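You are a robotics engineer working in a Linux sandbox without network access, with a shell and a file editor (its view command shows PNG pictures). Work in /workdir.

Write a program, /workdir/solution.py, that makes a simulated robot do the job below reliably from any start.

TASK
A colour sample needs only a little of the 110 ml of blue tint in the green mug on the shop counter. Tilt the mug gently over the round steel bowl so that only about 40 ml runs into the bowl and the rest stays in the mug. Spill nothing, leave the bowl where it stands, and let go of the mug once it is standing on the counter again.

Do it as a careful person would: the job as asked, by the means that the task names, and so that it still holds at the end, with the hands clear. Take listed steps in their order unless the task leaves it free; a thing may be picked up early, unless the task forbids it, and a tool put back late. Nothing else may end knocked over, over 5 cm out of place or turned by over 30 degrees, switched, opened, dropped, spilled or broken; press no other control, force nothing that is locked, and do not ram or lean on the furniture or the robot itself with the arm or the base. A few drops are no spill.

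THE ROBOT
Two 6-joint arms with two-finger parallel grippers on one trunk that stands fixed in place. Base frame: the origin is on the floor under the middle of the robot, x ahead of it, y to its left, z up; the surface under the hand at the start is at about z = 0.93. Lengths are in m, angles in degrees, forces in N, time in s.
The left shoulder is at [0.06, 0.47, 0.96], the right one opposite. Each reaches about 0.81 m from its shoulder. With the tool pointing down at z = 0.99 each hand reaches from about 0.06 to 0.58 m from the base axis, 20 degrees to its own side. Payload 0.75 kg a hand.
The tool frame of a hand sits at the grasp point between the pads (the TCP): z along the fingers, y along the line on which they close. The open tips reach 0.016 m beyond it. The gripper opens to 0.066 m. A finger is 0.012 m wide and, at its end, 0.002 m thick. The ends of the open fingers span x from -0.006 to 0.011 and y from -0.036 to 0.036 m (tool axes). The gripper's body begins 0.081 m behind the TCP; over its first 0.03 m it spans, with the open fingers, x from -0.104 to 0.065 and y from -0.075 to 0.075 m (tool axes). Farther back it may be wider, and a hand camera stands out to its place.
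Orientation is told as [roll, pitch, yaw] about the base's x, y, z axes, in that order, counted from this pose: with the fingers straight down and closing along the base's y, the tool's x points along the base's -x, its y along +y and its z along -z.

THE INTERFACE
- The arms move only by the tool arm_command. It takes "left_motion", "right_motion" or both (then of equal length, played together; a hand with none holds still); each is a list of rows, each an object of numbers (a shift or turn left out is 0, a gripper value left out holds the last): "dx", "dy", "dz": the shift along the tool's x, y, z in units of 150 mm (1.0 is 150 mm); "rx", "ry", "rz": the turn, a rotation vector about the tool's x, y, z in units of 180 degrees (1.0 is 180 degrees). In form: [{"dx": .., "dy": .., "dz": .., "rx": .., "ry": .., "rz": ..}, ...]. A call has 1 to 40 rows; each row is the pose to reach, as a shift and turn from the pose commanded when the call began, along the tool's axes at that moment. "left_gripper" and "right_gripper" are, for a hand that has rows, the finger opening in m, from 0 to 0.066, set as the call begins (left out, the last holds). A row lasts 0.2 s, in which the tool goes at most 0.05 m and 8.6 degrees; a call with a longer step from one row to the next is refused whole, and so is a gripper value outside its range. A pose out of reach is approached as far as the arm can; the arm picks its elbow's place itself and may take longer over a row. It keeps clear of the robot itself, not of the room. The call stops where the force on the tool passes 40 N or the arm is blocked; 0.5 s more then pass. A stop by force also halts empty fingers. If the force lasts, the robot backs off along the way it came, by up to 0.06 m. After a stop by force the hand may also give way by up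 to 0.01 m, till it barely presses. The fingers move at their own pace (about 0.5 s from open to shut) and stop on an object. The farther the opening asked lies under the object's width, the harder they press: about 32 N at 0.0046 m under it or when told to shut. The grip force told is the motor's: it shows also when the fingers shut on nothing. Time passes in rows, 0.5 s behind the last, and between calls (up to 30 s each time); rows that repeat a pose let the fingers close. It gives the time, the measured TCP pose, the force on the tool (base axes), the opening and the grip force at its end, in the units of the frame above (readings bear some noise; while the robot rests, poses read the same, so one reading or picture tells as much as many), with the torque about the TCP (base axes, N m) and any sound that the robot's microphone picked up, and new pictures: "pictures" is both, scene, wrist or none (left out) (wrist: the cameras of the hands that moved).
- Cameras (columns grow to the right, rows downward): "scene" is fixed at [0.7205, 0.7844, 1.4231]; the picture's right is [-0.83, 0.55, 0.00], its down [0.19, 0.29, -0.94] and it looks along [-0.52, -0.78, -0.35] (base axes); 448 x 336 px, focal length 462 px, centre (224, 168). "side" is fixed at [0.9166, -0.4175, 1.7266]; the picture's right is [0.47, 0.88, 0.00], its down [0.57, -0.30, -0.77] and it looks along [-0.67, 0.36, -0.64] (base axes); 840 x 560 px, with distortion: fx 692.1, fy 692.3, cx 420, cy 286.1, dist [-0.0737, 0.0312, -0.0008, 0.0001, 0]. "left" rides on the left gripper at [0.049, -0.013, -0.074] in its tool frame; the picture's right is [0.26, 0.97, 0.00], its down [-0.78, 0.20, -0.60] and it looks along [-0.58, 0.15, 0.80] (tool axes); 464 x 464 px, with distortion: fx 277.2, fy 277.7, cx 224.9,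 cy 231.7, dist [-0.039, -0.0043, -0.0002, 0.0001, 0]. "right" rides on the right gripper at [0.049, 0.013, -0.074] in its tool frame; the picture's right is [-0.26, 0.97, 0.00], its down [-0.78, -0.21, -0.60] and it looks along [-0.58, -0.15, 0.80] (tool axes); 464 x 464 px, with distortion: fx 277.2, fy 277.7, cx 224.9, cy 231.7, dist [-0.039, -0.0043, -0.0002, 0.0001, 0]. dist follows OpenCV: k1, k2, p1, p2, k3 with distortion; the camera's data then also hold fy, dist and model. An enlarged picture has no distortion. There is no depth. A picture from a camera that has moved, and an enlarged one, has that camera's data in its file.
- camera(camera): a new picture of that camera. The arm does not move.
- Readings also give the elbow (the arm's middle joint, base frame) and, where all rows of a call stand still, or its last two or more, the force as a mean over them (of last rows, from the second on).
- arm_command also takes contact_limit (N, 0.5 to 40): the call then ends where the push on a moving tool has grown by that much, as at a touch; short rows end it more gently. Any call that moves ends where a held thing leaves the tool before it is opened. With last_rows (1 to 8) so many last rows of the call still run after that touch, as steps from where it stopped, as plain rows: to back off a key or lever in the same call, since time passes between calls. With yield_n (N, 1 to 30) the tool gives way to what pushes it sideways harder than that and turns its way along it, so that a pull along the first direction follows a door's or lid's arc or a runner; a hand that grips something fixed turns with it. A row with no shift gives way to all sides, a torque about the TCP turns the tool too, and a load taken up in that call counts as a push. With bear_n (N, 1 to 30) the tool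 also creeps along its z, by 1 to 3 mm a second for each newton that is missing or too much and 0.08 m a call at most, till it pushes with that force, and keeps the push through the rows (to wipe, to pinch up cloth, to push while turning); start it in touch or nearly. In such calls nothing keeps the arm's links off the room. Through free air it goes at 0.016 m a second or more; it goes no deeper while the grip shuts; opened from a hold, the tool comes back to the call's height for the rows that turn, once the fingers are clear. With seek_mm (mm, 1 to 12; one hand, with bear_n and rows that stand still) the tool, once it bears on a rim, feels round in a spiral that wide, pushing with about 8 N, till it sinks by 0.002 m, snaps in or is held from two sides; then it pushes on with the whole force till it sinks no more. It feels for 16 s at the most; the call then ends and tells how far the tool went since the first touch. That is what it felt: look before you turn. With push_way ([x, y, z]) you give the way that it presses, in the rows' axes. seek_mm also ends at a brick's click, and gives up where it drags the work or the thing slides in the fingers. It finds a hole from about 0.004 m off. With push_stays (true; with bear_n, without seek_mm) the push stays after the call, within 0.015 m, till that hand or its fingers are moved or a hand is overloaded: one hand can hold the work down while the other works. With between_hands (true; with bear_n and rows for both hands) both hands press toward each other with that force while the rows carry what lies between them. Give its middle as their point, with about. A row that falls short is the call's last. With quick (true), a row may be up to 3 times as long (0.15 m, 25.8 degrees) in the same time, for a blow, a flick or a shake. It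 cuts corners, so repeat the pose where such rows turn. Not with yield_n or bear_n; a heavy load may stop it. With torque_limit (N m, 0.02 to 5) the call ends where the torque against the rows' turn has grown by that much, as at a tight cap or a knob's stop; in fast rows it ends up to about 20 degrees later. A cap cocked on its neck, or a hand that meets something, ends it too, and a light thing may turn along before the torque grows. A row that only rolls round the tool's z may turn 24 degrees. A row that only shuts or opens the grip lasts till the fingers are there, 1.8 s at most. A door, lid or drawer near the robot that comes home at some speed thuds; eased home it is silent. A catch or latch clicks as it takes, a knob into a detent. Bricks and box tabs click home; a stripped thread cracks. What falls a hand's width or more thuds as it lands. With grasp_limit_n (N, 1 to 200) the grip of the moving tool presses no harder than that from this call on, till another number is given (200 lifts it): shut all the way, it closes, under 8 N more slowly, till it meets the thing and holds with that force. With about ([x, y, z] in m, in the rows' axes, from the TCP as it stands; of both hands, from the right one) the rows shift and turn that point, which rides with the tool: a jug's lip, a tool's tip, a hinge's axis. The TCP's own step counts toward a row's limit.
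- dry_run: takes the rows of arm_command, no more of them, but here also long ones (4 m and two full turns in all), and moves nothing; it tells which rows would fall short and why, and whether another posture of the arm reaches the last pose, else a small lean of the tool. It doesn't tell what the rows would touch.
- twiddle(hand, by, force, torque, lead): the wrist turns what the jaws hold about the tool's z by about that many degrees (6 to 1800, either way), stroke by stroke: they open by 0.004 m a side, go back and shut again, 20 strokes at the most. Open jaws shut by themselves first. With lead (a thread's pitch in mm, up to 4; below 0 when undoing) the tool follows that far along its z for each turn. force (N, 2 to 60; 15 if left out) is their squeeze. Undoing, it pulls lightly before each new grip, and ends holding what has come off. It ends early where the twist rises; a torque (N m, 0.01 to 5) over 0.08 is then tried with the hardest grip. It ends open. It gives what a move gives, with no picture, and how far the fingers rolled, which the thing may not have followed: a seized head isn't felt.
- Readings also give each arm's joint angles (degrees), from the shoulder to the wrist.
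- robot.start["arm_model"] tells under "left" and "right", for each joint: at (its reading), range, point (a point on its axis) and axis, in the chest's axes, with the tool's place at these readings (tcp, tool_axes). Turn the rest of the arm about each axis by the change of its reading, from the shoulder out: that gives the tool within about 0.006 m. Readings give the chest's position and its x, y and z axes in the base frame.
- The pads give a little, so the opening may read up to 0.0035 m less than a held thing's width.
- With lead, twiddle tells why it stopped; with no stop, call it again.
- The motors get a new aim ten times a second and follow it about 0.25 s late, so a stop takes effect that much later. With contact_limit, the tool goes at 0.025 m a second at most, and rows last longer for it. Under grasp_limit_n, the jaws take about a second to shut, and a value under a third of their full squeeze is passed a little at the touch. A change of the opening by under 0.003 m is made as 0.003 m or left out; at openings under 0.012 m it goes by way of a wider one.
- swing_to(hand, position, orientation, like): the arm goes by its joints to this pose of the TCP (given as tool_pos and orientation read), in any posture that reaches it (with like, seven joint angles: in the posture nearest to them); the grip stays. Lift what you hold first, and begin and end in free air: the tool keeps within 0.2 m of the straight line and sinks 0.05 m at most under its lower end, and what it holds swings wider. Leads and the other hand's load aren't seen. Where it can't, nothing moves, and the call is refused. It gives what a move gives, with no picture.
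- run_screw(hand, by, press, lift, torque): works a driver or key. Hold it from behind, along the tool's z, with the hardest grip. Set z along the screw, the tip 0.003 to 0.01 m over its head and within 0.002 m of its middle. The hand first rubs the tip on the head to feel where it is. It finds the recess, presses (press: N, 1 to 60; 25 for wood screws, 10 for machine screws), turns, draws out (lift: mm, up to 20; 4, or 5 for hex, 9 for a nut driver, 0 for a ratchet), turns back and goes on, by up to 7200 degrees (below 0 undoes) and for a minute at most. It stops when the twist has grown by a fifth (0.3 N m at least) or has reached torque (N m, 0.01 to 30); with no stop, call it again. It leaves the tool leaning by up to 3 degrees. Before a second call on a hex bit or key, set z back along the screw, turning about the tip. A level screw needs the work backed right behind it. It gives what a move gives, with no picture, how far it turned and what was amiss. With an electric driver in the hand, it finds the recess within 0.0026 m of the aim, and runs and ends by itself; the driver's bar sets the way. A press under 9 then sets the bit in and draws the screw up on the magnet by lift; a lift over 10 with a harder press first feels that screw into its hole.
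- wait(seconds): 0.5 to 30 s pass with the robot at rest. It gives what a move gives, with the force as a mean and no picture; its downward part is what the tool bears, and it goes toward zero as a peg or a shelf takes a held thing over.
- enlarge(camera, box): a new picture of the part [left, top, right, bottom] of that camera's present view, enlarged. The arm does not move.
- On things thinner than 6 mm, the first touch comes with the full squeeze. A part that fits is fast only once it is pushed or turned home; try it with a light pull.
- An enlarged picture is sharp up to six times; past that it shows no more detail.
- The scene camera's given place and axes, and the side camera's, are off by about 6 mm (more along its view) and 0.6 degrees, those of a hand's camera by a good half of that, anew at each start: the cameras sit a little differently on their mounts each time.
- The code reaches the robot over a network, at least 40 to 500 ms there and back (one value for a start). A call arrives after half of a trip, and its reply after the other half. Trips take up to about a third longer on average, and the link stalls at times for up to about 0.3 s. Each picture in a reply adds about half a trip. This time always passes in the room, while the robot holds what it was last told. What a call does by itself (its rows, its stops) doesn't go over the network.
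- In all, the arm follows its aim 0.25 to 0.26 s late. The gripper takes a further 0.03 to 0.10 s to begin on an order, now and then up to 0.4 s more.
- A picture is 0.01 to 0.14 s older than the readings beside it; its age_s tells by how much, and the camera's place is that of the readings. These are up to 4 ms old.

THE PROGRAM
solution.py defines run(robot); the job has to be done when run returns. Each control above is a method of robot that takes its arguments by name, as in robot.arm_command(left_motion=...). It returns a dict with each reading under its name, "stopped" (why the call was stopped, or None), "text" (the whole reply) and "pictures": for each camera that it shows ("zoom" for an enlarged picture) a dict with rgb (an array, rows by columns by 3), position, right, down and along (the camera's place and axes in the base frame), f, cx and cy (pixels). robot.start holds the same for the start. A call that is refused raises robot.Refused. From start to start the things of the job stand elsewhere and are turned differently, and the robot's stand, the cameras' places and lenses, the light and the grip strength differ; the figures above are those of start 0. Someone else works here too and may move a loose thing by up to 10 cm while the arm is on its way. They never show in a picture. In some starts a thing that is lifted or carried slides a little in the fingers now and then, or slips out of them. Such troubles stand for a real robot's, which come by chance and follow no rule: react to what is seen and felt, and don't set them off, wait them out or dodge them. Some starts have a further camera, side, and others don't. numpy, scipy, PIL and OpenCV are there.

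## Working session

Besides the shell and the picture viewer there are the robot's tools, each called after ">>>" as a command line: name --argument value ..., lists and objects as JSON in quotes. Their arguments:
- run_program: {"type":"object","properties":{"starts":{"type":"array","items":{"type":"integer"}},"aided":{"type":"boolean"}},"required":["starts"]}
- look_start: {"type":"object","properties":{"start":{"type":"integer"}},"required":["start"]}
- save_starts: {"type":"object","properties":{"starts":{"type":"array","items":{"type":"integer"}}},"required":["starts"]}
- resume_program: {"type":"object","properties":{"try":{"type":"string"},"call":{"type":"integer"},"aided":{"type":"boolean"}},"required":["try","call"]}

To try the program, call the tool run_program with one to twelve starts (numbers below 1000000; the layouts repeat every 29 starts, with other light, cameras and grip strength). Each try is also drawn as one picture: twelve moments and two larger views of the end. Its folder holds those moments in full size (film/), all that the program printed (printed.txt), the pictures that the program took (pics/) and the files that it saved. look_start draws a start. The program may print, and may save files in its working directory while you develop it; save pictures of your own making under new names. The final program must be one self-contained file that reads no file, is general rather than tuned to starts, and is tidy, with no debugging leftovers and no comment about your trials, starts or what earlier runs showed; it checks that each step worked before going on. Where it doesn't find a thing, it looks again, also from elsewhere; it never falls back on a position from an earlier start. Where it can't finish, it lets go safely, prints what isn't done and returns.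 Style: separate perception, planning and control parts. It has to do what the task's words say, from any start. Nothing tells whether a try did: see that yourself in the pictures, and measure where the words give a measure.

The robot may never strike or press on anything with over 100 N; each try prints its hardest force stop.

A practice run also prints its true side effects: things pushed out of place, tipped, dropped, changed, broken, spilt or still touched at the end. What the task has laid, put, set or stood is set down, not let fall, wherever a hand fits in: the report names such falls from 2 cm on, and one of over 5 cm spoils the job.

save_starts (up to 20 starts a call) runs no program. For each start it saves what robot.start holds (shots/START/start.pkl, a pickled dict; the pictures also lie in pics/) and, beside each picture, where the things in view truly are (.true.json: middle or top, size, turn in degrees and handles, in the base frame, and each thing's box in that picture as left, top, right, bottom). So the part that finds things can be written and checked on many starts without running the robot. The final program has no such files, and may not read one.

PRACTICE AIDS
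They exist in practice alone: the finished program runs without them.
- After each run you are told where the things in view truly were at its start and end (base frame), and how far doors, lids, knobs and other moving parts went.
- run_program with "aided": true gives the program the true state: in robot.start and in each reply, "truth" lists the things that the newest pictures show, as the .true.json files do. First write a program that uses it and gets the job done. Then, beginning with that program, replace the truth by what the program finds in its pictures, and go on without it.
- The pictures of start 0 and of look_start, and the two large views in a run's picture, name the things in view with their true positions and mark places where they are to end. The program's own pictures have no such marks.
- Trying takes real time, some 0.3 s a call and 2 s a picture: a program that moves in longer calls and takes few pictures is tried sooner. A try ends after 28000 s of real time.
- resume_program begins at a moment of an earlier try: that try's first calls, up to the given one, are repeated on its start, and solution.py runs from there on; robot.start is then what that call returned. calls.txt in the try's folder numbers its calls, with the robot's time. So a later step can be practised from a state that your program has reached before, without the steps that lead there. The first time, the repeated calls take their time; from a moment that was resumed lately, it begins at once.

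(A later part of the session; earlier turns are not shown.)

```bash
cd /workdir; cat src/a_geometry.py src/b_perception.py
```

```text
"""Pour about 40 ml of tint from the green mug into the steel bowl.

The hand cameras find both vessels.  One hand pinches the mug's wall, tilts it
over the bowl in small steps and reads what is left from the tint's edge inside
the mug, while the other hand's camera checks the lip against the bowl.  If no
arm can both reach the mug and pour, the mug is first stood nearer to the bowl.

Lengths are in metres, angles in degrees, volumes in millilitres.  A pose is a
4 x 4 matrix; a vessel's frame lies in the middle of its rim, with z up its axis
and the mug's x toward its handle.
"""
from dataclasses import dataclass, replace

import cv2
import numpy as np
from scipy.ndimage import gaussian_filter1d, maximum_filter, maximum_filter1d
from scipy.optimize import least_squares
from scipy.spatial.transform import Rotation

DOSE = 40.0
COUNTER_Z = 0.93

MUG_HEIGHT = 0.095
MUG_RADIUS = 0.039
MUG_RIM_RADIUS = 0.0373       # where the green glaze meets the white lining
MUG_OVAL = (0.0002, -53.0)    # how much wider the rim is on its long axis, and that axis from the handle
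MUG_BORE = 0.03345            # inner radius
MUG_DEPTH = 0.0872            # from the rim to the inner bottom
HANDLE_REACH = 0.077
BOWL_HEIGHT = 0.07
BOWL_RADIUS = 0.06
BOWL_RIM_RADIUS = 0.0577
WIDE_OPEN, WALL_OPENING = 0.066, 0.04

UP = np.array([0.0, 0.0, 1.0])
HANDLE_LINE = np.array([[0.048, 0, -0.016], [0.058, 0, -0.02], [0.066, 0, -0.03], [0.071, 0, -0.045],
                        [0.066, 0, -0.06], [0.058, 0, -0.07]])


class Trouble(Exception):
    """A step did not work."""


# --------------------------------------------------------------------------
# Geometry
# --------------------------------------------------------------------------

def wrap(angle):
    return (angle + 180.0) % 360.0 - 180.0


def unit(vector):
    return vector / np.linalg.norm(vector, axis=-1, keepdims=True)


def bearing(vector):
    return np.degrees(np.arctan2(vector[..., 1], vector[..., 0]))


def angle_between(a, b):
    return np.degrees(np.arccos(np.clip(np.sum(unit(a) * unit(b), axis=-1), -1, 1)))


def level(angle):
    """The horizontal unit vector with this bearing."""
    angle = np.radians(angle)
    return np.stack([np.cos(angle), np.sin(angle), np.zeros_like(angle)], axis=-1)


def shift(offset):
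    offset = np.asarray(offset, float)
    pose = np.tile(np.eye(4), offset.shape[:-1] + (1, 1))
    pose[..., :3, 3] = offset
    return pose


def turn(axis, angle):
    """The pose turned about the axis 'x', 'y' or 'z'; the angle may be an array."""
    angle = np.radians(np.asarray(angle, float))
    i, j = {"x": (1, 2), "y": (2, 0), "z": (0, 1)}[axis]
    pose = np.tile(np.eye(4), angle.shape + (1, 1))
    pose[..., i, i] = pose[..., j, j] = np.cos(angle)
    pose[..., j, i] = np.sin(angle)
    pose[..., i, j] = -np.sin(angle)
    return pose


def frame(origin, z_axis, x_hint):
    pose = shift(origin)
    x_axis = unit(x_hint - z_axis * (x_hint @ z_axis))
    pose[:3, :3] = np.column_stack([x_axis, np.cross(z_axis, x_axis), z_axis])
    return pose


def transform(pose, points):
    return points @ np.swapaxes(pose[..., :3, :3], -1, -2) + pose[..., None, :3, 3]


def circle(radius, count, height=0.0):
    return radius * level(np.linspace(0, 360, count, endpoint=False)) + height * UP


def nudged(pose, values):
    """The pose shifted along its own axes by three values, and leaned about its x and y by two more."""
    return pose @ shift(values[:3]) @ turn("x", values[3]) @ turn("y", values[4])


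def pose_from_reading(reading, side):
    pose = shift(reading[side + "_tool_pos"])
    pose[:3, :3] = Rotation.from_euler("xyz", reading[side + "_orientation"], degrees=True).as_matrix()
    return pose @ turn("y", 180)


class Kinematics:
    """Waist, shoulder, elbow and a spherical wrist; elbow up, wrist bent down."""

    MOVING = [0, 1, 3, 4, 5, 6]

    def __init__(self, start, side):
        model = start["arm_model"][side]
        shoulder, elbow, wrist = np.array(model["point"])[[1, 3, 5]]
        self.shoulder = shoulder + np.array(start["chest position"])
        self.upper_arm = np.linalg.norm(elbow - shoulder)
        self.forearm = np.linalg.norm(wrist - elbow)
        self.hand = np.linalg.norm(np.array(model["tcp"]) - wrist)
        self.sign = np.sign(model["axis"][0][2])
        outward = level(self.sign * model["at"][0])
        self.crook = np.degrees(np.arctan2((elbow - shoulder) @ outward, (elbow - shoulder)[2])) - model["at"][1]
        self.low, self.high = (np.array(model["range"])[self.MOVING] + [6.0, -6.0]).T
        self.low[2] = 40.0      # a straighter elbow reads joint friction as a collision
        self.low[4] = 14.0      # a straighter wrist is singular

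    def pose(self, joints):
        q = np.moveaxis(np.asarray(joints, float), -1, 0)
        return (shift(self.shoulder) @ turn("z", self.sign * q[0])
                @ turn("y", q[1] + self.crook) @ shift(self.upper_arm * UP)
                @ turn("y", q[2] - self.crook) @ shift(self.forearm * UP)
                @ turn("z", self.sign * q[3]) @ turn("y", q[4])
                @ turn("z", self.sign * q[5]) @ shift(self.hand * UP))

    def joints(self, pose):
        wrist = pose[..., :3, 3] - self.hand * pose[..., :3, 2] - self.shoulder
        a, b = self.upper_arm, self.forearm
        span = np.clip(np.linalg.norm(wrist, axis=-1), 0.05, a + b - 1e-6)
        waist, slope = bearing(wrist), angle_between(wrist, UP)
        upper = slope - np.degrees(np.arccos((a * a + span ** 2 - b * b) / (2 * a * span))) - self.crook
        fore = slope + np.degrees(np.arccos((b * b + span ** 2 - a * a) / (2 * b * span)))
        rest = turn("y", -fore) @ turn("z", -waist) @ pose
        roll = np.degrees(np.arctan2(rest[..., 2, 1], -rest[..., 2, 0]))
        return np.stack([self.sign * waist, upper, fore - upper, self.sign * bearing(rest[..., :3, 2]),
                         angle_between(rest[..., :3, 2], UP), self.sign * roll], axis=-1)

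    def margin(self, poses):
        """Least distance from a joint limit along paths of poses; below 0 is out of reach."""
        joints = np.unwrap(self.joints(poses), period=360, axis=-2)
        return np.minimum(joints - self.low, self.high - joints).min(axis=(-1, -2))


# --------------------------------------------------------------------------
# Perception
# --------------------------------------------------------------------------

# Corners of a finger's outline in the tool frame, y counted from its pad.
FINGER_OUTLINE = np.array([[0.0131, 0.0149, -0.010], [0.0092, -0.0003, 0.0158],
                           [-0.0008, -0.0006, 0.0151], [-0.0173, 0.004, -0.030]])


class View:
    """A picture with its camera."""

    def __init__(self, picture):
        self.rgb = np.asarray(picture["rgb"], np.float32)
        self.size = np.array(self.rgb.shape[1::-1])
        self.pose = frame(picture["position"], unit(np.array(picture["along"])), np.array(picture["right"]))
        self.focal = np.array([picture["f"], picture.get("fy") or picture["f"]])
        self.centre = np.array([picture["cx"], picture["cy"]])
        self.lens = np.zeros(5) if picture.get("dist") is None else np.array(picture["dist"])

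    @property
    def position(self):
        return self.pose[:3, 3]

    def distort(self, ideal):
        x, y = ideal[..., 0], ideal[..., 1]
        k1, k2, p1, p2, k3 = self.lens
        r2 = np.minimum(x * x + y * y, 2.0)
        gain = 1 + r2 * (k1 + r2 * (k2 + r2 * k3))
        return np.stack([x * gain + 2 * p1 * x * y + p2 * (r2 + 2 * x * x),
                         y * gain + 2 * p2 * x * y + p1 * (r2 + 2 * y * y)], axis=-1)

    def project(self, points):
        local = (points - self.position) @ self.pose[:3, :3]
        return self.distort(local[..., :2] / np.maximum(local[..., 2:], 1e-3)) * self.focal + self.centre

    def rays(self, pixels):
        ideal = seen = (pixels - self.centre) / self.focal
        for _ in range(6):
            ideal = ideal + seen - self.distort(ideal)
        return unit(np.concatenate([ideal, np.ones_like(ideal[..., :1])], axis=-1) @ self.pose[:3, :3].T)

    def on_plane(self, rays, point, normal):
        return self.position + rays * ((point - self.position) @ normal / (rays @ normal))[..., None]

    def scale(self, point):
        """Pixels per metre at that point."""
        return self.focal[0] / max((point - self.position) @ self.pose[:3, 2], 1e-3)

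    def shows(self, pixels):
        return np.all((pixels > 2) & (pixels < self.size - 3), axis=-1)


def sample(image, pixels):
    grid = pixels.reshape(len(pixels), -1, 2).astype(np.float32) - 0.5
    values = cv2.remap(image, grid[..., 0], grid[..., 1], cv2.INTER_LINEAR, borderMode=cv2.BORDER_REPLICATE)
    return values.reshape(pixels.shape[:-1] + image.shape[2:])


def gradients(image, blur):
    smooth = cv2.GaussianBlur(image, (0, 0), blur)
    return cv2.Sobel(smooth, cv2.CV_32F, 1, 0) / 8, cv2.Sobel(smooth, cv2.CV_32F, 0, 1) / 8


def outward_normals(loop):
    """Of a closed curve of pixels that runs along the first axis."""
    along = np.roll(loop, -1, axis=0) - np.roll(loop, 1, axis=0)
    normals = unit(along[..., ::-1] * [1, -1] + 1e-9)
    return normals * np.sign(np.sum((loop - loop.mean(axis=0)) * normals, axis=(0, -1)))[..., None]


def find_edges(view, image, pixels, normals, reach, order=1, share=1.0):
    """Along each normal, a rise (order 1) or a ridge (order 2), and its strength.

    Of those with at least `share` of the strongest one's strength, the outermost is taken.
    """
    steps = np.arange(-reach - 4, reach + 4.01, 0.5)
    profiles = sample(image, pixels[:, None] + steps[:, None] * normals[:, None])
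    response = gaussian_filter1d(profiles, 2, axis=1, order=order) * (2 if order == 1 else -4)
    peaks = response * ((response == maximum_filter1d(response, 3, axis=1)) & (np.abs(steps) <= reach))
    best = len(steps) - 1 - (peaks >= share * peaks.max(axis=1, keepdims=True))[:, ::-1].argmax(axis=1)
    before, peak, after = (response[np.arange(len(best)), np.clip(best + k, 0, len(steps) - 1)] for k in (-1, 0, 1))
    between = np.clip(0.25 * (before - after) / np.minimum(before - 2 * peak + after, -1e-9), -0.5, 0.5)
    found = pixels + (steps[best] + between)[:, None] * normals
    return found, peaks[np.arange(len(best)), best] * view.shows(found)


def camera_offset(view, pictures):
    """How far a hand camera truly is from its given place, in its own axes, told by the open fingers' outline.

    `view` is the camera in the tool's frame.  Edges that show in none of the pictures do not count.
    """
    points, ahead = [], []
    for side in (-1, 1):
        corners = (FINGER_OUTLINE + [0, WIDE_OPEN / 2, 0]) * [1, side, 1]
        for first, second, count in zip(corners, corners[1:], (10, 5, 10)):
            points.append(first + np.linspace(0.15, 0.85, count)[:, None] * (second - first))
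            ahead.append(points[-1] + 0.01 * (second - first))
    points = np.vstack(points)
    along = unit(view.project(np.vstack(ahead)) - view.project(points))[:, None]
    best = np.zeros(3)
    for step, count, blur in ((0.001, 9, 2.0), (0.0003, 5, 1.0)):
        offsets = best + np.mgrid[(slice(-count, count + 1),) * 3].reshape(3, -1).T * step * [1, 1, 1.8]
        pixels = view.project(points - (offsets @ view.pose[:3, :3].T)[:, None])
        scores = 0.0
        for rgb in pictures:
            dx, dy = (sample(slope, pixels) for slope in gradients(np.log(rgb + 20), blur))
            across = np.abs(dx * along[..., 1] - dy * along[..., 0]).max(axis=-1)
            lengthwise = np.abs(dx * along[..., 0] + dy * along[..., 1]).max(axis=-1)
            edge = np.maximum(across - 2 * lengthwise, 0)
            scores += (edge / (edge + 0.04)).mean(axis=1)
        best = offsets[scores.argmax()]
    return best


def fit_curves(view, curves, finders, sways, reach):
    """Fit closed curves to edges that lie up to `reach` pixels off.

    `curves` gives their points for a vector of values, which are expected within `sways` of zero.
    Returns the values and, for each curve, the share of it that was seen.
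    """
    sways, values = np.array(sways), np.zeros(len(sways))
    for search in np.geomspace(max(reach, 6), 2.5, 4):
        matches = []
        for points, finder in zip(curves(values), finders):
            pixels = view.project(points)
            normals = outward_normals(pixels)
            found, good = finder(view, points, pixels, normals, search)
            if good.sum() < 12:
                return values, [0.0] * len(finders)
            matches.append((good, found[good], normals[good]))
        spread = max(search / 6, 0.4)

        def misses(trial):
            return [np.sum((view.project(points[good]) - found) * normals, axis=1)
                    for points, (good, found, normals) in zip(curves(trial), matches)]

        def residuals(trial):
            off = np.concatenate(misses(trial)) / spread
            return np.concatenate([np.sign(off) * np.sqrt(np.log1p(off ** 2)), 2 * trial / sways])

        values = least_squares(residuals, values, x_scale=sways, method="lm").x
    return values, [np.sum(np.abs(off) < 0.9) / len(match[0]) for off, match in zip(misses(values), matches)]


def greenness(view):
    red, green, blue = np.moveaxis(view.rgb, -1, 0)
    return (green - (red + blue) / 2) / (cv2.GaussianBlur(green, (0, 0), 3) + 25)


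def mug_edges(view, points, pixels, normals, reach):
    """Where the white lining meets the green glaze."""
    found, strength = find_edges(view, greenness(view), pixels, normals, reach)
    lining = sample(view.rgb, found - 2.5 * normals)
    return found, (strength > 0.025) & (lining.min(axis=1) > 0.62 * lining.max(axis=1)) & (lining.max(axis=1) > 40)


def bowl_edges(view, points, pixels, normals, reach):
    """The bright ridge of the steel rim, with grey inside it."""
    found, strength = find_edges(view, np.log(view.rgb.min(axis=2) + 20), pixels, normals, reach, order=2)
    inside = sample(view.rgb, found - 5 * normals)
    return found, (strength > 0.015) & (np.ptp(inside, axis=1) < 0.35 * inside.max(axis=1) + 5)


def mug_outline():
    ring = circle(1.0, 200)
    return ring * (MUG_RIM_RADIUS + MUG_OVAL[0] * np.cos(np.radians(2 * (bearing(ring) - MUG_OVAL[1]))))[:, None]


@dataclass(eq=False)
class Vessel:
    """How a vessel's rim looks, and how high it is when the vessel stands on the counter."""
    name: str
    radius: float
    rim_z: float
    outline: np.ndarray
    edges: callable


MUG = Vessel("mug", MUG_RIM_RADIUS, COUNTER_Z + MUG_HEIGHT, mug_outline(), mug_edges)
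BOWL = Vessel("bowl", BOWL_RIM_RADIUS, COUNTER_Z + BOWL_HEIGHT, circle(BOWL_RIM_RADIUS, 200), bowl_edges)


def ring_candidates(view, vessel):
    """Middles of level rings of the vessel's size and height that are white or grey inside, the likeliest first."""
    step = 0.002
    size = int(vessel.radius / step) + 6
    offsets = np.mgrid[-size:size + 1, -size:size + 1] * step
    distance, double_angle = np.hypot(*offsets), 2 * np.arctan2(*offsets)
    ring = np.exp(-((distance - vessel.radius) / 0.004) ** 2)
    disc = 1.0 * (distance < vessel.radius - 0.008)
    area = np.mgrid[0.14:0.74:step, -0.7:0.7:step, 0:1][..., 0].transpose(1, 2, 0)
    found = []
    for height in vessel.rim_z + np.linspace(-0.03, 0.03, 5):
        points = area + height * UP
        pixels = view.project(points)
        top = sample(view.rgb, pixels)
        shown = view.shows(pixels) & (angle_between(view.position - points, UP) < 72)
        dx, dy = gradients(np.log(top + 20), 1.0)
        edges = ((dx + 1j * dy) ** 2).sum(axis=2)
        edges *= shown / (np.abs(edges) + 0.001)
        roundness = (cv2.filter2D(edges.real, -1, ring * np.cos(double_angle))
                     + cv2.filter2D(edges.imag, -1, ring * np.sin(double_angle))) / ring.sum()
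        grey = shown * np.interp(np.ptp(top, axis=2) / (top.max(axis=2) + 15), [0.25, 0.45], [1, 0])
        scores = roundness * cv2.filter2D(grey, -1, disc / disc.sum())
        peaks = (scores == maximum_filter(scores, 25)) & (scores > 0.3)
        found += zip(scores[peaks], points[peaks])
    best = []
    for _, point in sorted(found, key=lambda entry: -entry[0]):
        if all(angle_between(point - view.position, other - view.position) > 4 for other in best):
            best.append(point)
    return best[:3]


def fit_rim(view, vessel, guess, reach, sway, least=0.3):
    """The vessel's pose, up to `reach` from the guess and leaning by about `sway`.

    None if less than the share `least` of its rim shows.
    """
    values, (seen,) = fit_curves(view, lambda trial: [transform(nudged(guess, trial), vessel.outline)], [vessel.edges],
                                 [0.05] * 3 + [sway] * 2, reach * view.scale(guess[:3, 3]))
    return nudged(guess, values) if seen > least else None


@dataclass
class Sighting:
    """Where a camera saw a standing vessel's rim.  Its distance is far surer than its bearing."""
    camera: np.ndarray
    place: np.ndarray
    raw_place: np.ndarray     # as seen, which is steadier for telling a move


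def sighting_of(view, vessel, rim):
    """The sighting with the camera's lean taken out.  None if the vessel would not look so on the counter."""
    sight = Rotation.from_rotvec(np.cross(rim[:3, 2], UP)).apply(rim[:3, 3] - view.position)
    drop = view.position[2] - vessel.rim_z
    if angle_between(rim[:3, 2], UP) > 12 or abs(sight[2] + drop) > 0.035:
        return None
    if np.linalg.norm(sight[:2]) > drop:
        sight = np.sqrt(max(sight @ sight - drop ** 2, 0)) * level(bearing(sight))
    return Sighting(view.position, (view.position + sight) * [1, 1, 0] + vessel.rim_z * UP, rim[:3, 3])


def fuse(sightings):
    """The place that best agrees with sightings from different sides."""
    ways = [level(bearing(sighting.place - sighting.camera)) for sighting in sightings]
    weights = [np.eye(3) + 10 * np.outer(way, way) for way in ways]
    return np.linalg.solve(sum(weights), sum(weight @ seen.place for weight, seen in zip(weights, sightings)))


def find_handle(view, mug):
    """The mug's pose turned so that x points to the handle.  None if no handle shows."""
    red, green, blue = np.moveaxis(view.rgb, -1, 0)
    glaze = np.clip(8 * (green - np.maximum(red, blue)) / (green + 25), 0, 1)
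    turns = np.arange(0.0, 360.0, 2.0)
    pixels = view.project(transform(mug @ turn("z", turns), HANDLE_LINE[:4]))
    found = sample(glaze, pixels) * view.shows(pixels)
    scores = (found - (np.roll(found, 9, axis=0) + np.roll(found, -9, axis=0)) / 2).mean(axis=1)
    scores = gaussian_filter1d(scores, 2, mode="wrap")
    return mug @ turn("z", turns[scores.argmax()]) if scores.max() > 0.4 else None


# The tint's surface is told by its normal `up` and its `head`, the height over the lowest point of the inner rim.

def tint_volume(tilt, head):
    across = np.linspace(-0.995, 0.995, 200)
    tilt, head = np.radians(tilt)[..., None], np.asarray(head)[..., None]
    column = MUG_DEPTH + (head - (1 + across) * MUG_BORE * np.sin(tilt)) / np.cos(tilt)
    return 1e6 * np.pi * MUG_BORE ** 2 * np.average(column.clip(0), axis=-1, weights=np.sqrt(1 - across ** 2))


def head_for(volume, tilt):
    heads = np.linspace(-0.09, 0.03, 241)
    return np.interp(volume, tint_volume(tilt, heads), heads)


def tilt_for(volume, head):
    tilts = np.arange(86.0, 19.0, -0.5)
    return np.interp(volume, tint_volume(tilts, head), tilts)


def tint_edge(mug, up, head, count=240):
    """Where the surface meets the wall."""
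    ring = circle(MUG_BORE, count)
    slope = up @ mug[:3, :3]
    rise = np.asarray(head)[..., None] - MUG_BORE * np.hypot(*slope[:2]) - ring @ slope
    return transform(mug, ring + (rise / slope[2])[..., None] * UP)


def shows_inside(view, mug, points):
    """Whether points of the inner wall show through the mug's mouth."""
    centre, axis = mug[:3, 3], mug[:3, 2]
    mouth = np.linalg.norm(view.on_plane(points - view.position, centre, axis) - centre, axis=-1)
    return (mouth < MUG_BORE - 0.001) & (np.abs((centre - points) @ axis - MUG_DEPTH / 2) < MUG_DEPTH / 2 - 0.004)


def past_finger(view, mug, tool, opening, points):
    """Whether points show clear of the finger that is in the mug."""
    side = np.sign((mug - tool)[:3, 3] @ tool[:3, 1])
    edge = transform(tool, (FINGER_OUTLINE[:2] + [0, opening / 2, 0]) * [1, side, 1]) - view.position
    normal = unit(np.cross(*edge))
    return unit(points - view.position) @ normal * np.sign(normal @ tool[:3, 0]) > 0.03


def lining_shade(view):
    """High on the white lining, low on the dark blue tint."""
    return view.rgb[..., :2].mean(axis=2) - 0.5 * view.rgb[..., 2]


def likeliest_head(view, mug, up, heads, shows):
    points = tint_edge(mug, up, heads, 480).swapaxes(0, 1)
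    pixels = view.project(points)
    normals = outward_normals(pixels)
    dx, dy = (sample(slope, pixels) for slope in gradients(np.log(lining_shade(view).clip(0) + 8), 2.5))
    rise = dx * normals[..., 0] + dy * normals[..., 1] - 2 * np.abs(dx * normals[..., 1] - dy * normals[..., 0])
    return heads[(rise.clip(0, 0.1) * shows(points)).sum(axis=0).argmax()]


def fit_standing_tint(view, mug):
    """The pose of a standing mug whose rim was found, and the volume in it.  None if no edge of tint shows."""
    shade = lining_shade(view)

    def shows(points):
        return shows_inside(view, mug, points)

    def edges(view, points, pixels, normals, reach):
        found, strength = find_edges(view, shade, pixels, normals, reach, share=0.4)
        darker = sample(shade, found - 3 * normals) < 0.85 * sample(shade, found + 3 * normals)
        return found, (strength > 1) & darker & shows(points)

    def curves(values):
        pose = nudged(mug, values)
        return transform(pose, MUG.outline), tint_edge(pose, pose[:3, 2], head + values[5])

    head = likeliest_head(view, mug, mug[:3, 2], np.arange(-MUG_DEPTH, -0.03, 0.0005), shows)
    values, seen = fit_curves(view, curves, [mug_edges, edges], [0.05] * 3 + [5.0] * 2 + [0.05], 12)
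    return (nudged(mug, values), float(tint_volume(0.0, head + values[5]))) if seen[1] > 0.08 else None


def fit_tilted_tint(view, mug, tool, opening, up, sway, heads):
    """The surface in a held mug: its normal, within about `sway` of `up`, and its head.  None if no edge shows."""
    shade = np.log(lining_shade(view).clip(0) + 8)

    def shows(points):
        return shows_inside(view, mug, points) & past_finger(view, mug, tool, opening, points)

    def edges(view, points, pixels, normals, reach):
        found, strength = find_edges(view, shade, pixels, normals, reach, share=0.6)
        darker = sample(shade, found + 4 * normals) - sample(shade, found - 4 * normals) > 0.15
        return found, (strength > 0.02) & darker & shows(points)

    def surface(values):
        return (turn("x", values[1]) @ turn("y", values[2]))[:3, :3] @ up, head + values[0]

    head = likeliest_head(view, mug, up, heads, shows)
    values, (seen,) = fit_curves(view, lambda trial: [tint_edge(mug, *surface(trial), 900)], [edges],
                                 [0.05, sway, sway], 14)
    return surface(values) if seen > 0.01 else None
```

```bash
cd /workdir; cat src/c_planning.py
```

```text
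# --------------------------------------------------------------------------
# Planning
# --------------------------------------------------------------------------

GRIP_LEAN = 24.0              # of the fingers along the wall, so that the camera looks into the mug
GRIP_DEPTH = 0.020            # a deeper pinch wedges on the curved wall and turns the mug
LEAST_DEPTH = 0.024           # of the fingertips below the rim, for a safe hold
HANDLE_GAP = 52.0             # least angle from the handle to the fingers or the lip
LIFT = 0.025
BOWL_CLEARANCE = 0.028
BOWL_GAP = 0.135              # least distance from the bowl's axis to a place for the mug
CLUTTER_HEIGHT = 0.13         # of unknown things farther back on the counter
FREE_BEHIND = 0.06            # how far behind the mug's axis low parts of the hand may freely go
GOOD_MARGIN = 12.0
AZIMUTHS = np.arange(0.0, 360.0, 10.0)
LIP_WORTH = {155.0: 1.0, 170.0: 0.95, 140.0: 0.92, 125.0: 0.78, 185.0: 0.75}    # by the angle from the fingers
INSET_WORTH = {0.0: 1.0, 0.012: 0.88, 0.024: 0.7}
RELAY_WORTH = 0.65
SAFE_HEAD = -0.011            # of the tint as the mug arrives over the bowl
POUR_HEAD = 0.0025            # from which the tint runs

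HAND_POINTS = np.array(
    [[x, y, z] for x in (-0.02, 0.02) for y in (-0.075, 0.075) for z in (-0.081, -0.11)]
    + [[-0.115, y, z] for y in (-0.025, 0.025) for z in (-0.081, -0.145)]
    + [[0.065, 0.0, -0.081], [0.0, 0.0, 0.016]])
MUG_POINTS = np.vstack([circle(MUG_RADIUS, 12, -depth) for depth in np.linspace(0, MUG_HEIGHT, 5)] + [HANDLE_LINE])


@dataclass
class Stance:
    """A way to pour: the lip's bearing on the mug and in the room, and its offset from the bowl's middle."""
    lip: float
    heading: float
    inset: np.ndarray


@dataclass
class Plan:
    """Which arm takes the mug with which hold; it pours, or stands the mug at the pose `relay`."""
    score: float
    arm: Kinematics
    hold: np.ndarray
    relay: np.ndarray = None


def pour_tilts(volume, rest):
    """From a tilt at which the tint lies well back from the lip to one that leaves less than the rest."""
    return np.linspace(tilt_for(volume, SAFE_HEAD), tilt_for(rest, POUR_HEAD) + 3, 5)


def wall_hold(arm, angle):
    """The tool's pose on the mug at this angle from the handle: one finger inside, the camera over the opening."""
    return (turn("z", angle) @ shift([0.035, 0.0, -GRIP_DEPTH]) @ turn("z", 90 * arm.sign)
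            @ turn("y", -GRIP_LEAN) @ turn("x", 180))


def backed_off(tool, distance=0.07):
    return tool @ shift(-distance * UP)


def standing(place, heading):
    return shift(place * [1, 1, 0] + (COUNTER_Z + MUG_HEIGHT) * UP) @ turn("z", heading)


def lifted(mug):
    return shift(LIFT * UP) @ mug


def lookout(arm, target):
    """A high pose with the arm drawn in, from which the fingers do not hide the target."""
    joints = np.array([arm.sign * bearing(target - arm.shoulder), -38.0, 88.0, 0.0, 80.0, -14.0])
    for _ in range(3):
        sight = target - transform(arm.pose(joints), np.array([0.049, 0.0, -0.074]))[0]
        joints[4] = np.clip(angle_between(sight, UP) + 16.0 - joints[1] - joints[2], 20, 120)
    return arm.pose(joints)


def overlooks(arm, centre):
    """Poses from which the camera looks down into the mug past the fingertips, the best first."""
    outward = bearing(centre - arm.shoulder)
    slants, rolls = np.meshgrid([6.0, 14.0, 22.0, 30.0], np.arange(-180.0, 180.0, 30.0))
    tools = (shift(centre) @ turn("z", outward) @ turn("y", -slants.ravel()) @ shift(0.2 * UP)
             @ turn("z", rolls.ravel()) @ turn("y", -19.0) @ turn("x", 180) @ shift([-0.049, 0.0, 0.074]))
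    margins = arm.margin(tools[:, None])
    order = np.argsort(0.4 * slants.ravel() + 0.01 * np.abs(rolls.ravel()) - margins.clip(max=GOOD_MARGIN))
    return [tools[index] for index in order if margins[index] > 0]


def rise_needed(mugs, hold, bowl, beside):
    """How far each pose of the held mug must rise to keep mug and hand off the bowl and the height `beside` it."""
    points = transform(mugs, np.vstack([MUG_POINTS, transform(hold, HAND_POINTS)]))
    beyond = np.linalg.norm(points[..., :2] - bowl[:2], axis=-1) - BOWL_RADIUS
    floor = np.interp(beyond, [0.015, 0.035], [bowl[2] + BOWL_CLEARANCE, beside])
    return (floor - points[..., 2]).max(axis=-1)


def pouring(stance, tilt, hold, bowl):
    """The mug's poses with its lip over the bowl, as low as is safe."""
    mugs = (shift(bowl + stance.inset) @ turn("z", stance.heading) @ turn("y", tilt)
            @ shift([-MUG_RADIUS, 0, 0]) @ turn("z", -stance.lip))
    return shift(rise_needed(mugs, hold, bowl, bowl[2] - 0.01)[..., None] * UP) @ mugs


def spin_and_tip(mug):
    """A pose's turn about the vertical, and the rotation vector that then tips it, in the turned axes."""
    tip = Rotation.from_rotvec(np.cross(UP, mug[:3, 2]) / np.sinc(angle_between(UP, mug[:3, 2]) / 180))
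    spin = bearing(tip.inv().apply(mug[:3, 0]))
    return spin, turn("z", -spin)[:3, :3] @ tip.as_rotvec()


def carry(arm, hold, start, goal, bowl, count=36):
    """The joint margin and the mug's poses on a way that rises over the bowl.

    Away from the bowl the mug is kept low and upright as far as the arm can, so that a slip does no harm.
    """
    backward = start[2, 3] > goal[2, 3]
    low, high = (goal, start) if backward else (start, goal)
    (low_spin, low_tip), (high_spin, high_tip) = spin_and_tip(low), spin_and_tip(high)
    way, short = (high - low)[:3, 3], wrap(high_spin - low_spin)
    share = np.linspace(0, 1, count)[:, None]
    fade = np.minimum(1, 6 * np.minimum(share, 1 - share))
    open_share = 1 - BOWL_GAP / max(np.linalg.norm(way[:2]), BOWL_GAP)
    best = None
    for flat_share in open_share * np.array([1.0, 0.6, 0.0]):
        late = np.clip((share - flat_share) / (1 - flat_share), 0, 1)
        tips = shift(np.zeros((count, 3)))
        tips[:, :3, :3] = Rotation.from_rotvec((1 - late) * low_tip + late * high_tip).as_matrix()
        line = shift(low[:3, 3] + way * np.hstack([share, share, late]))
        for swing in (short, short - np.copysign(360, short)):
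            mugs = line @ turn("z", low_spin + swing * share[:, 0]) @ tips
            rise = np.maximum(rise_needed(mugs, hold, bowl, min(low[2, 3] - MUG_HEIGHT, COUNTER_Z + LIFT)), 0)[:, None]
            rise = np.maximum(rise, fade * gaussian_filter1d(maximum_filter1d(rise, 5, axis=0), 1.2, axis=0))
            mugs = shift(rise * UP) @ mugs
            margin = arm.margin(mugs @ hold)
            if not best or margin > best[0] + 1 and (best[0] <= 0 or swing == short):
                best = margin, mugs[::-1] if backward else mugs
        if best[0] > GOOD_MARGIN / 3:
            break
    return best


def grip_scores(arm, tools, place, bowl):
    """How well the hand reaches these poses on a standing mug, and leaves them, with room to spare."""
    hand = transform(tools, HAND_POINTS)
    low = hand[..., 2] < COUNTER_Z + CLUTTER_HEIGHT
    overhang = np.where(low, hand[..., 0] - place[0], 0).max(axis=-1)
    bowl_gap = np.where(low, np.linalg.norm(hand[..., :2] - bowl[:2], axis=-1), 1).min(axis=-1) - BOWL_RADIUS
    margin = arm.margin(np.stack([backed_off(tools), tools, lifted(tools)], axis=-3))
    return np.minimum.reduce([margin, 500 * (FREE_BEHIND - overhang) + GOOD_MARGIN, 500 * (bowl_gap - 0.025)])


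def stance_scores(arm, hold, bowl, tilts):
    """The workable stances, the best first, each with its score."""
    found = []
    for opposite, lip_worth in LIP_WORTH.items():
        lip = wrap(bearing(hold[:3, 3]) - arm.sign * opposite)
        if abs(lip) < HANDLE_GAP:
            continue
        for length, inset_worth in INSET_WORTH.items():
            inset = length * level(bearing(arm.shoulder - bowl))
            margins = arm.margin(pouring(Stance(lip, AZIMUTHS[:, None], inset), tilts, hold, bowl) @ hold)
            scores = margins.clip(max=GOOD_MARGIN) * lip_worth * inset_worth + 0.05 * margins
            found += [(score, Stance(lip, heading, inset)) for score, heading in zip(scores, AZIMUTHS) if score > 0]
            if margins.max() > GOOD_MARGIN:
                break
    return sorted(found, key=lambda entry: -entry[0])


def plan_pour(arm, hold, start, bowl, tilts):
    """The score and the stance for a mug that is held at `start`, or None."""
    options = []
    for score, stance in stance_scores(arm, hold, bowl, tilts)[:10]:
        margin, _ = carry(arm, hold, start, pouring(stance, tilts[0], hold, bowl), bowl)
        if margin > 0:
            options.append((min(score, margin + 3), stance))
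            if margin + 3 >= score:
                break
    return max(options, key=lambda option: option[0], default=None)


def plan_direct(arm, mug, bowl, tilts):
    angles = AZIMUTHS[np.abs(wrap(AZIMUTHS)) >= HANDLE_GAP]
    holds = wall_hold(arm, angles)
    scores = grip_scores(arm, mug @ holds, mug[:3, 3], bowl)
    best = None
    for index in np.argsort(-scores):
        if scores[index] <= 0 or (best and best.score > min(scores[index], GOOD_MARGIN) - 0.5):
            break
        pour = plan_pour(arm, holds[index], lifted(mug), bowl, tilts)
        if pour and (not best or min(scores[index], pour[0]) > best.score):
            best = Plan(min(scores[index], pour[0]), arm, holds[index])
    return best


def free_places(centre, bowl):
    """Places from the mug's toward the bowl's, where the counter is known to be."""
    places = [centre + share * (bowl - centre) * [1, 1, 0] for share in np.linspace(0, 1, 31)]
    front = min(centre[0], bowl[0] - BOWL_RADIUS + MUG_RADIUS)
    places += [np.array([front, place[1], place[2]]) for place in places]
    own = [centre] if np.linalg.norm((centre - bowl)[:2]) > BOWL_RADIUS + MUG_RADIUS + 0.015 else []
    return own + [place for place in places if np.linalg.norm((place - bowl)[:2]) > BOWL_GAP]


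def handle_room(place, headings, bowl):
    tips = place + HANDLE_REACH * level(headings)
    return 500 * (np.linalg.norm((tips - bowl)[..., :2], axis=-1) - BOWL_RADIUS - 0.02)


def plan_relay(arms, mug, bowl, tilts):
    """A move of the mug after which one of the arms can pour."""
    places, heading = free_places(mug[:3, 3], bowl), bearing(mug[:3, 0])
    angles = [angle for angle in AZIMUTHS if abs(wrap(angle)) >= HANDLE_GAP]
    reach = {arm: np.array([grip_scores(arm, standing(place, AZIMUTHS) @ wall_hold(arm, 0), place, bowl)
                            for place in places]) for arm in arms}

    def reach_by_heading(arm, angle):
        return np.roll(reach[arm], -round(angle / AZIMUTHS[1]), axis=1)

    onward = np.full((len(places), len(AZIMUTHS)), -np.inf)
    for arm in arms:
        for angle in angles if reach[arm].max() > 0 else []:
            for score, _ in stance_scores(arm, wall_hold(arm, angle), bowl, tilts)[:1]:
                onward = np.maximum(onward, reach_by_heading(arm, angle).clip(max=score))
    onward = np.minimum(onward, [handle_room(place, AZIMUTHS, bowl) for place in places])
    candidates = []
    for arm in arms:
        for angle in angles:
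            hold = wall_hold(arm, angle)
            pick = min(grip_scores(arm, mug @ hold, mug[:3, 3], bowl), GOOD_MARGIN)
            scores = np.minimum(onward, reach_by_heading(arm, angle)).clip(max=pick)
            scores *= 1 - np.abs(wrap(AZIMUTHS - heading)) / 1000
            place, end = np.unravel_index(scores.argmax(), scores.shape)
            if pick > 0 and scores[place, end] > 0:
                candidates.append(Plan(scores[place, end], arm, hold, standing(places[place], AZIMUTHS[end])))
    for plan in sorted(candidates, key=lambda entry: -entry.score)[:12]:
        margin, _ = carry(plan.arm, plan.hold, lifted(mug), lifted(plan.relay), bowl)
        if margin > 0 and any(plan_direct(arm, plan.relay, bowl, tilts) for arm in arms):
            return replace(plan, score=min(plan.score, margin + 3))
    return None


def plan_job(arms, mug, bowl, tilts, relayed):
    """The next pick: straight to the pour where that leaves room at the joints, else by way of a nearer place."""
    plans = [plan for plan in (plan_direct(arm, mug, bowl, tilts) for arm in arms) if plan]
    if not any(relayed or plan.score > GOOD_MARGIN * RELAY_WORTH for plan in plans):
        relay = plan_relay(arms, mug, bowl, tilts)
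        plans += [replace(relay, score=relay.score * RELAY_WORTH)] if relay else []
    return max(plans, key=lambda plan: plan.score, default=None)


def plan_set_down(arm, hold, start, home, near, bowl):
    """A pose for the mug between its home and the bowl that the hand reaches, as close as may be to `near`."""
    options = []
    turns = wrap(AZIMUTHS)
    for place in free_places(home[:3, 3], bowl):
        mugs = shift(place - home[:3, 3]) @ home @ turn("z", turns)
        headings = bearing(mugs[:, :3, 0])
        scores = np.minimum(grip_scores(arm, mugs @ hold, place, bowl), handle_room(place, headings, bowl))
        costs = (200 * np.linalg.norm((place - near[:3, 3])[:2]) + np.abs(wrap(headings - spin_and_tip(near)[0])) / 10
                 - scores.clip(max=2))
        options += [(cost, mug) for cost, score, mug in zip(costs, scores, mugs) if score > -3]
    for _, mug in sorted(options, key=lambda option: option[0])[:30]:
        if carry(arm, hold, start, lifted(mug), bowl)[0] > min(arm.margin((start @ hold)[None]), 0) - 3:
            return mug
    return home
```

```bash
cd /workdir; cat src/d_control.py
```

```text
# --------------------------------------------------------------------------
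# Control: one arm with its gripper and camera
# --------------------------------------------------------------------------

JOINT_FRICTION = np.array([0.2, 0.6, 0.35, 0.25, 0.25, 0.25])    # degrees by which each joint sticks

EMPTY_OPENING = 0.002

# Paces, in metres and degrees a row.
BRISK = (0.028, 5.5)
STEADY = (0.014, 3.5)
CAREFUL = (0.008, 1.5)
GENTLE = (0.006, 0.7)


def straight(start, goal, count=12):
    share = np.linspace(0, 1, count)[:, None]
    spin = Rotation.from_matrix(goal[:3, :3] @ start[:3, :3].T).as_rotvec()
    poses = shift((1 - share) * start[:3, 3] + share * goal[:3, 3])
    poses[:, :3, :3] = Rotation.from_rotvec(share * spin).as_matrix() @ start[:3, :3]
    return poses


def resample(path, knots, at):
    return np.column_stack([np.interp(at, knots, column) for column in path.T])


def rows_between(poses, pace):
    """How many rows each step of a path takes at this pace."""
    turns = Rotation.from_matrix(poses[:-1, :3, :3]).inv() * Rotation.from_matrix(poses[1:, :3, :3])
    return np.maximum(np.linalg.norm(np.diff(poses[:, :3, 3], axis=0), axis=1) / pace[0],
                      np.degrees(turns.magnitude()) / pace[1])


class Hand:
    """An arm with its gripper and camera.  Its aim leads the wanted pose by the soft joints' sag and friction."""

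    def __init__(self, robot, side):
        self.robot, self.side = robot, side
        self.arm = Kinematics(robot.start, side)
        self.read(robot.start)
        self.aim = self.joints
        self.drift = np.zeros(6)         # which way each joint last moved
        self.lost_lead = np.zeros(6)     # what a stop has taken out of the aim
        self.camera = View(robot.start["pictures"][side])
        self.camera.pose = np.linalg.inv(self.pose) @ self.camera.pose
        self.finger_pictures = [self.camera.rgb]
        self.mount_error = np.zeros(3)
        self.hold = None                 # the tool's pose on the mug while it has the mug
        self.home = None                 # the pose in which that mug stood, as this hand measured it
        self.at_mug = False

    def read(self, reply):
        self.pose, self.opening = pose_from_reading(reply, self.side), reply[self.side + "_width"]

    @property
    def joints(self):
        return self.arm.joints(self.pose)

    @property
    def mug(self):
        return self.pose @ np.linalg.inv(self.hold)

    # Moving

    def play(self, aims, opening=None):
        """Send aims for the joints as rows, with more between them where a step would be too long."""
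        path = np.vstack([self.aim, aims])
        knots = np.concatenate([[0], np.cumsum(np.ceil(rows_between(self.arm.pose(path), (0.046, 8.0)) + 1e-6))])
        aims = resample(path, knots, np.arange(1, knots[-1] + 1))
        for first in range(0, len(aims), 40):
            batch, lead = aims[first:first + 40], self.aim - self.joints
            steps = np.linalg.inv(self.arm.pose(self.aim)) @ self.arm.pose(batch)
            rows = np.hstack([steps[:, :3, 3] / 0.15, Rotation.from_matrix(steps[:, :3, :3]).as_rotvec() / np.pi])
            order = {self.side + "_motion": [dict(zip(("dx", "dy", "dz", "rx", "ry", "rz"), row))
                                             for row in rows.tolist()]}
            if opening is not None:
                order[self.side + "_gripper"] = opening
            reply = self.robot.arm_command(**order)
            self.read(reply)
            self.aim = batch[-1]
            if reply["stopped"]:
                self.aim, self.drift, self.lost_lead = self.joints, np.zeros(6), self.lost_lead + lead
                raise Trouble(f"the {self.side} arm was stopped: {reply['stopped']}")
            self.lost_lead = np.zeros(6)

    def track(self, path, pace, opening=None, longest=16, unload=False):
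        """Follow a path of joint angles in pieces, each with a soft start and end and a fresh measure of the sag.

        With `unload` the lead fades, so that the counter takes over the weight.
        """
        knots = np.concatenate([[0], np.cumsum(rows_between(self.arm.pose(path), pace) + 1e-6)])
        ends = np.linspace(0, knots[-1], int(knots[-1] / longest) + 2)
        for begin, end in zip(ends, ends[1:]):
            count = int(end - begin) + (12 if unload else 4)
            speed = np.minimum(np.minimum(np.arange(1, count + 1), np.arange(count, 0, -1)), 3)
            share = np.concatenate([[0], np.cumsum(speed) / speed.sum()])
            wanted = resample(path, knots, begin + share * (end - begin))
            wanted += (self.joints - wanted[0]) * (1 - share[:, None])
            sag = self.aim - self.joints - JOINT_FRICTION * self.drift + self.lost_lead
            aims = []
            for before, joints, done in zip(wanted, wanted[1:], share[1:]):
                self.drift = np.clip(self.drift + (joints - before) / 0.15, -1, 1)
                aims.append(joints + sag * (1 - done * unload) + JOINT_FRICTION * self.drift)
            self.play(np.array(aims), opening)

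    def follow(self, poses, pace, **options):
        self.track(np.unwrap(self.arm.joints(poses), period=360, axis=0), pace, **options)

    def move(self, pose, pace, **options):
        self.follow(straight(self.pose, pose), pace, **options)

    def swing(self, pose, **options):
        """Go through free air by the joints, unless the hand is there already."""
        goal = self.arm.joints(pose)
        if np.abs(goal - self.joints).max() > 2.5 or options:
            self.track(np.linspace(self.joints, goal, 20), BRISK, longest=34, **options)

    def grip(self, opening):
        self.play(np.tile(self.aim + self.lost_lead, (5, 1)), opening)

    # Looking

    def take(self, picture):
        """The picture as a view.  Its camera's place also tells where the hand has settled."""
        view = View(picture)
        self.pose = view.pose @ np.linalg.inv(self.camera.pose)
        view.pose = view.pose @ shift(self.mount_error)
        return view

    def look(self):
        """The camera's whole picture.  The first ones with open fingers also tell how the camera is mounted."""
        picture = self.robot.camera(camera=self.side)["pictures"][self.side]
        if self.opening > WIDE_OPEN - 0.001 and len(self.finger_pictures) < 6:
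            self.finger_pictures.append(View(picture).rgb)
            self.mount_error = camera_offset(self.camera, self.finger_pictures)
        return self.take(picture)

    def look_closely(self, rim, radius):
        """An enlarged picture of this much round a rim's middle, as far as that is in view."""
        points = transform(np.linalg.inv(self.pose) @ rim, circle(radius, 12))
        pixels = self.camera.project(points - self.camera.pose[:3, :3] @ self.mount_error)
        low = np.clip(pixels.min(axis=0), 0, self.camera.size - 40)
        high = np.clip(pixels.max(axis=0), low + 40, self.camera.size)
        box = [int(value) for value in (*low, *high)]
        return self.take(self.robot.enlarge(camera=self.side, box=box)["pictures"]["zoom"])

    def sight(self, vessel, candidate, least=0.55):
        """The sighting of a vessel that stands about there, or None."""
        view = self.look_closely(shift(candidate), 1.5 * vessel.radius)
        sway = 8.0 if angle_between(view.position - candidate, UP) > 25 else 0.5
        rim = fit_rim(view, vessel, shift(candidate), 0.008, sway, least)
        return None if rim is None else sighting_of(view, vessel, rim)

    def find(self, vessel):
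        """The sighting of a vessel that stands anywhere in view, or None."""
        sightings = (self.sight(vessel, candidate) for candidate in ring_candidates(self.look(), vessel))
        return next(filter(None, sightings), None)

    def gauge_standing(self):
        """The pose of the mug below the camera and the volume in it, or None."""
        for candidate in ring_candidates(self.look(), MUG):
            view = self.look_closely(shift(candidate), HANDLE_REACH + 0.01)
            rim = fit_rim(view, MUG, shift(candidate), 0.008, 0.5, 0.55)
            if rim is not None and abs(rim[2, 3] - MUG.rim_z) < 0.03:
                mug = find_handle(view, rim)
                return None if mug is None else fit_standing_tint(self.look_closely(mug, MUG_RADIUS + 0.008), mug)
        return None

    def refit(self, mug, reach, sway):
        """A close picture of the mug and its pose in it; that is None if it is not within `reach` of this one."""
        view = self.look_closely(mug, MUG_RADIUS + reach)
        return view, fit_rim(view, MUG, mug, reach, sway)

    # Handling the mug

    def pick(self, mug, hold):
        """Steer the fingers over the wall by sight, pinch it and lift."""
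        self.swing(lifted(backed_off(mug @ hold)), opening=WALL_OPENING)
        self.at_mug = True
        for step, reach in enumerate((0.025, 0.012, 0.01, 0.008, 0.008, 0.008)):
            _, mug = self.refit(mug, reach, 3.0)
            if mug is None:
                raise Trouble("the mug is no longer where the hand was going")
            goal = mug @ hold
            if np.linalg.norm((goal - self.pose)[:3, 3]) < (0.002 if step < 4 else 0.004):
                break
            self.move(goal if step else backed_off(goal, 0.045), CAREFUL)
        else:
            raise Trouble("the fingers did not get round the mug's wall")
        self.grip(0.0)
        if not EMPTY_OPENING < self.opening < 0.013:
            raise Trouble("the fingers did not close on the mug's wall")
        self.home, self.hold = mug, np.linalg.inv(mug) @ self.pose
        self.check_hold()
        for _ in range(2):
            self.move(lifted(self.home) @ self.hold, GENTLE)
            self.check_hold()

    def check_hold(self):
        """Measure anew how the mug sits in the fingers.  Returns the picture."""
        if self.opening < EMPTY_OPENING:
            self.hold = None
            raise Trouble("the mug has slipped out of the fingers")
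        for slide, reach in ((0.0, 0.008), (0.008, 0.016), (0.024, 0.016)):
            view, mug = self.refit(self.mug @ shift(-slide * UP), reach, 6.0)
            if mug is not None:
                self.hold = np.linalg.inv(mug) @ self.pose
                return view
        return view

    def has_slid(self):
        return transform(self.hold, 0.016 * UP[None])[0, 2] > -LEAST_DEPTH

    def bring(self, mugs, pace, **options):
        """Take the held mug through these poses."""
        self.follow(mugs @ self.hold, pace, **options)

    def stand_mug(self, home):
        """Lower the mug till the counter bears it, and let go."""
        self.move(shift(0.01 * UP) @ home @ self.hold, GENTLE)
        goal = shift(-0.003 * UP) @ home @ self.hold
        for _ in range(3):
            self.move(goal, GENTLE, unload=True)
            if self.pose[2, 3] > goal[2, 3] - 0.005:
                break
            goal[2, 3] = self.pose[2, 3] - 0.003
        self.withdraw()

    def withdraw(self):
        """Open the fingers and draw them off the mug."""
        if self.opening > EMPTY_OPENING:
            self.grip(WALL_OPENING)
        self.hold = None
        clear = backed_off(self.pose)
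        self.move(clear, CAREFUL)
        self.at_mug = False
        self.swing(lifted(clear), opening=WIDE_OPEN)


class Meter:
    """Follows the tint in the held mug by its edge on the wall, from a known volume on."""

    TILT_BIAS = 2.4      # by which the edge's shape overstates the tilt

    def __init__(self, hand, volume):
        self.hand, self.volume = hand, volume
        self.hold, self.up = None, UP
        self.up, head = self.measure(3.0, 0.012)
        self.offset = head_for(volume, self.tilt) - head

    def measure(self, sway, reach):
        """The surface's normal and head.  The mug's place in the fingers counts as fixed unless it has jumped."""
        for _ in range(3):
            view = self.hand.check_hold()
            if self.hold is None or rows_between(np.array([self.hold, self.hand.hold]), (0.001, 1.5))[0] > 1:
                self.hold = self.hand.hold
            mug = self.hand.pose @ np.linalg.inv(self.hold)
            self.tilt = angle_between(self.up, mug[:3, 2])
            heads = head_for(self.volume, self.tilt) + np.arange(-reach, reach, 0.0003)
            surface = fit_tilted_tint(view, mug, self.hand.pose, self.hand.opening, self.up, sway, heads)
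            if surface:
                self.tilt = angle_between(surface[0], mug[:3, 2]) - self.TILT_BIAS
                return surface
        raise Trouble("the tint does not show in the held mug")

    def read(self):
        _, head = self.measure(0.01, 0.009)
        self.volume = float(tint_volume(self.tilt, head + self.offset))
        return self.volume
```

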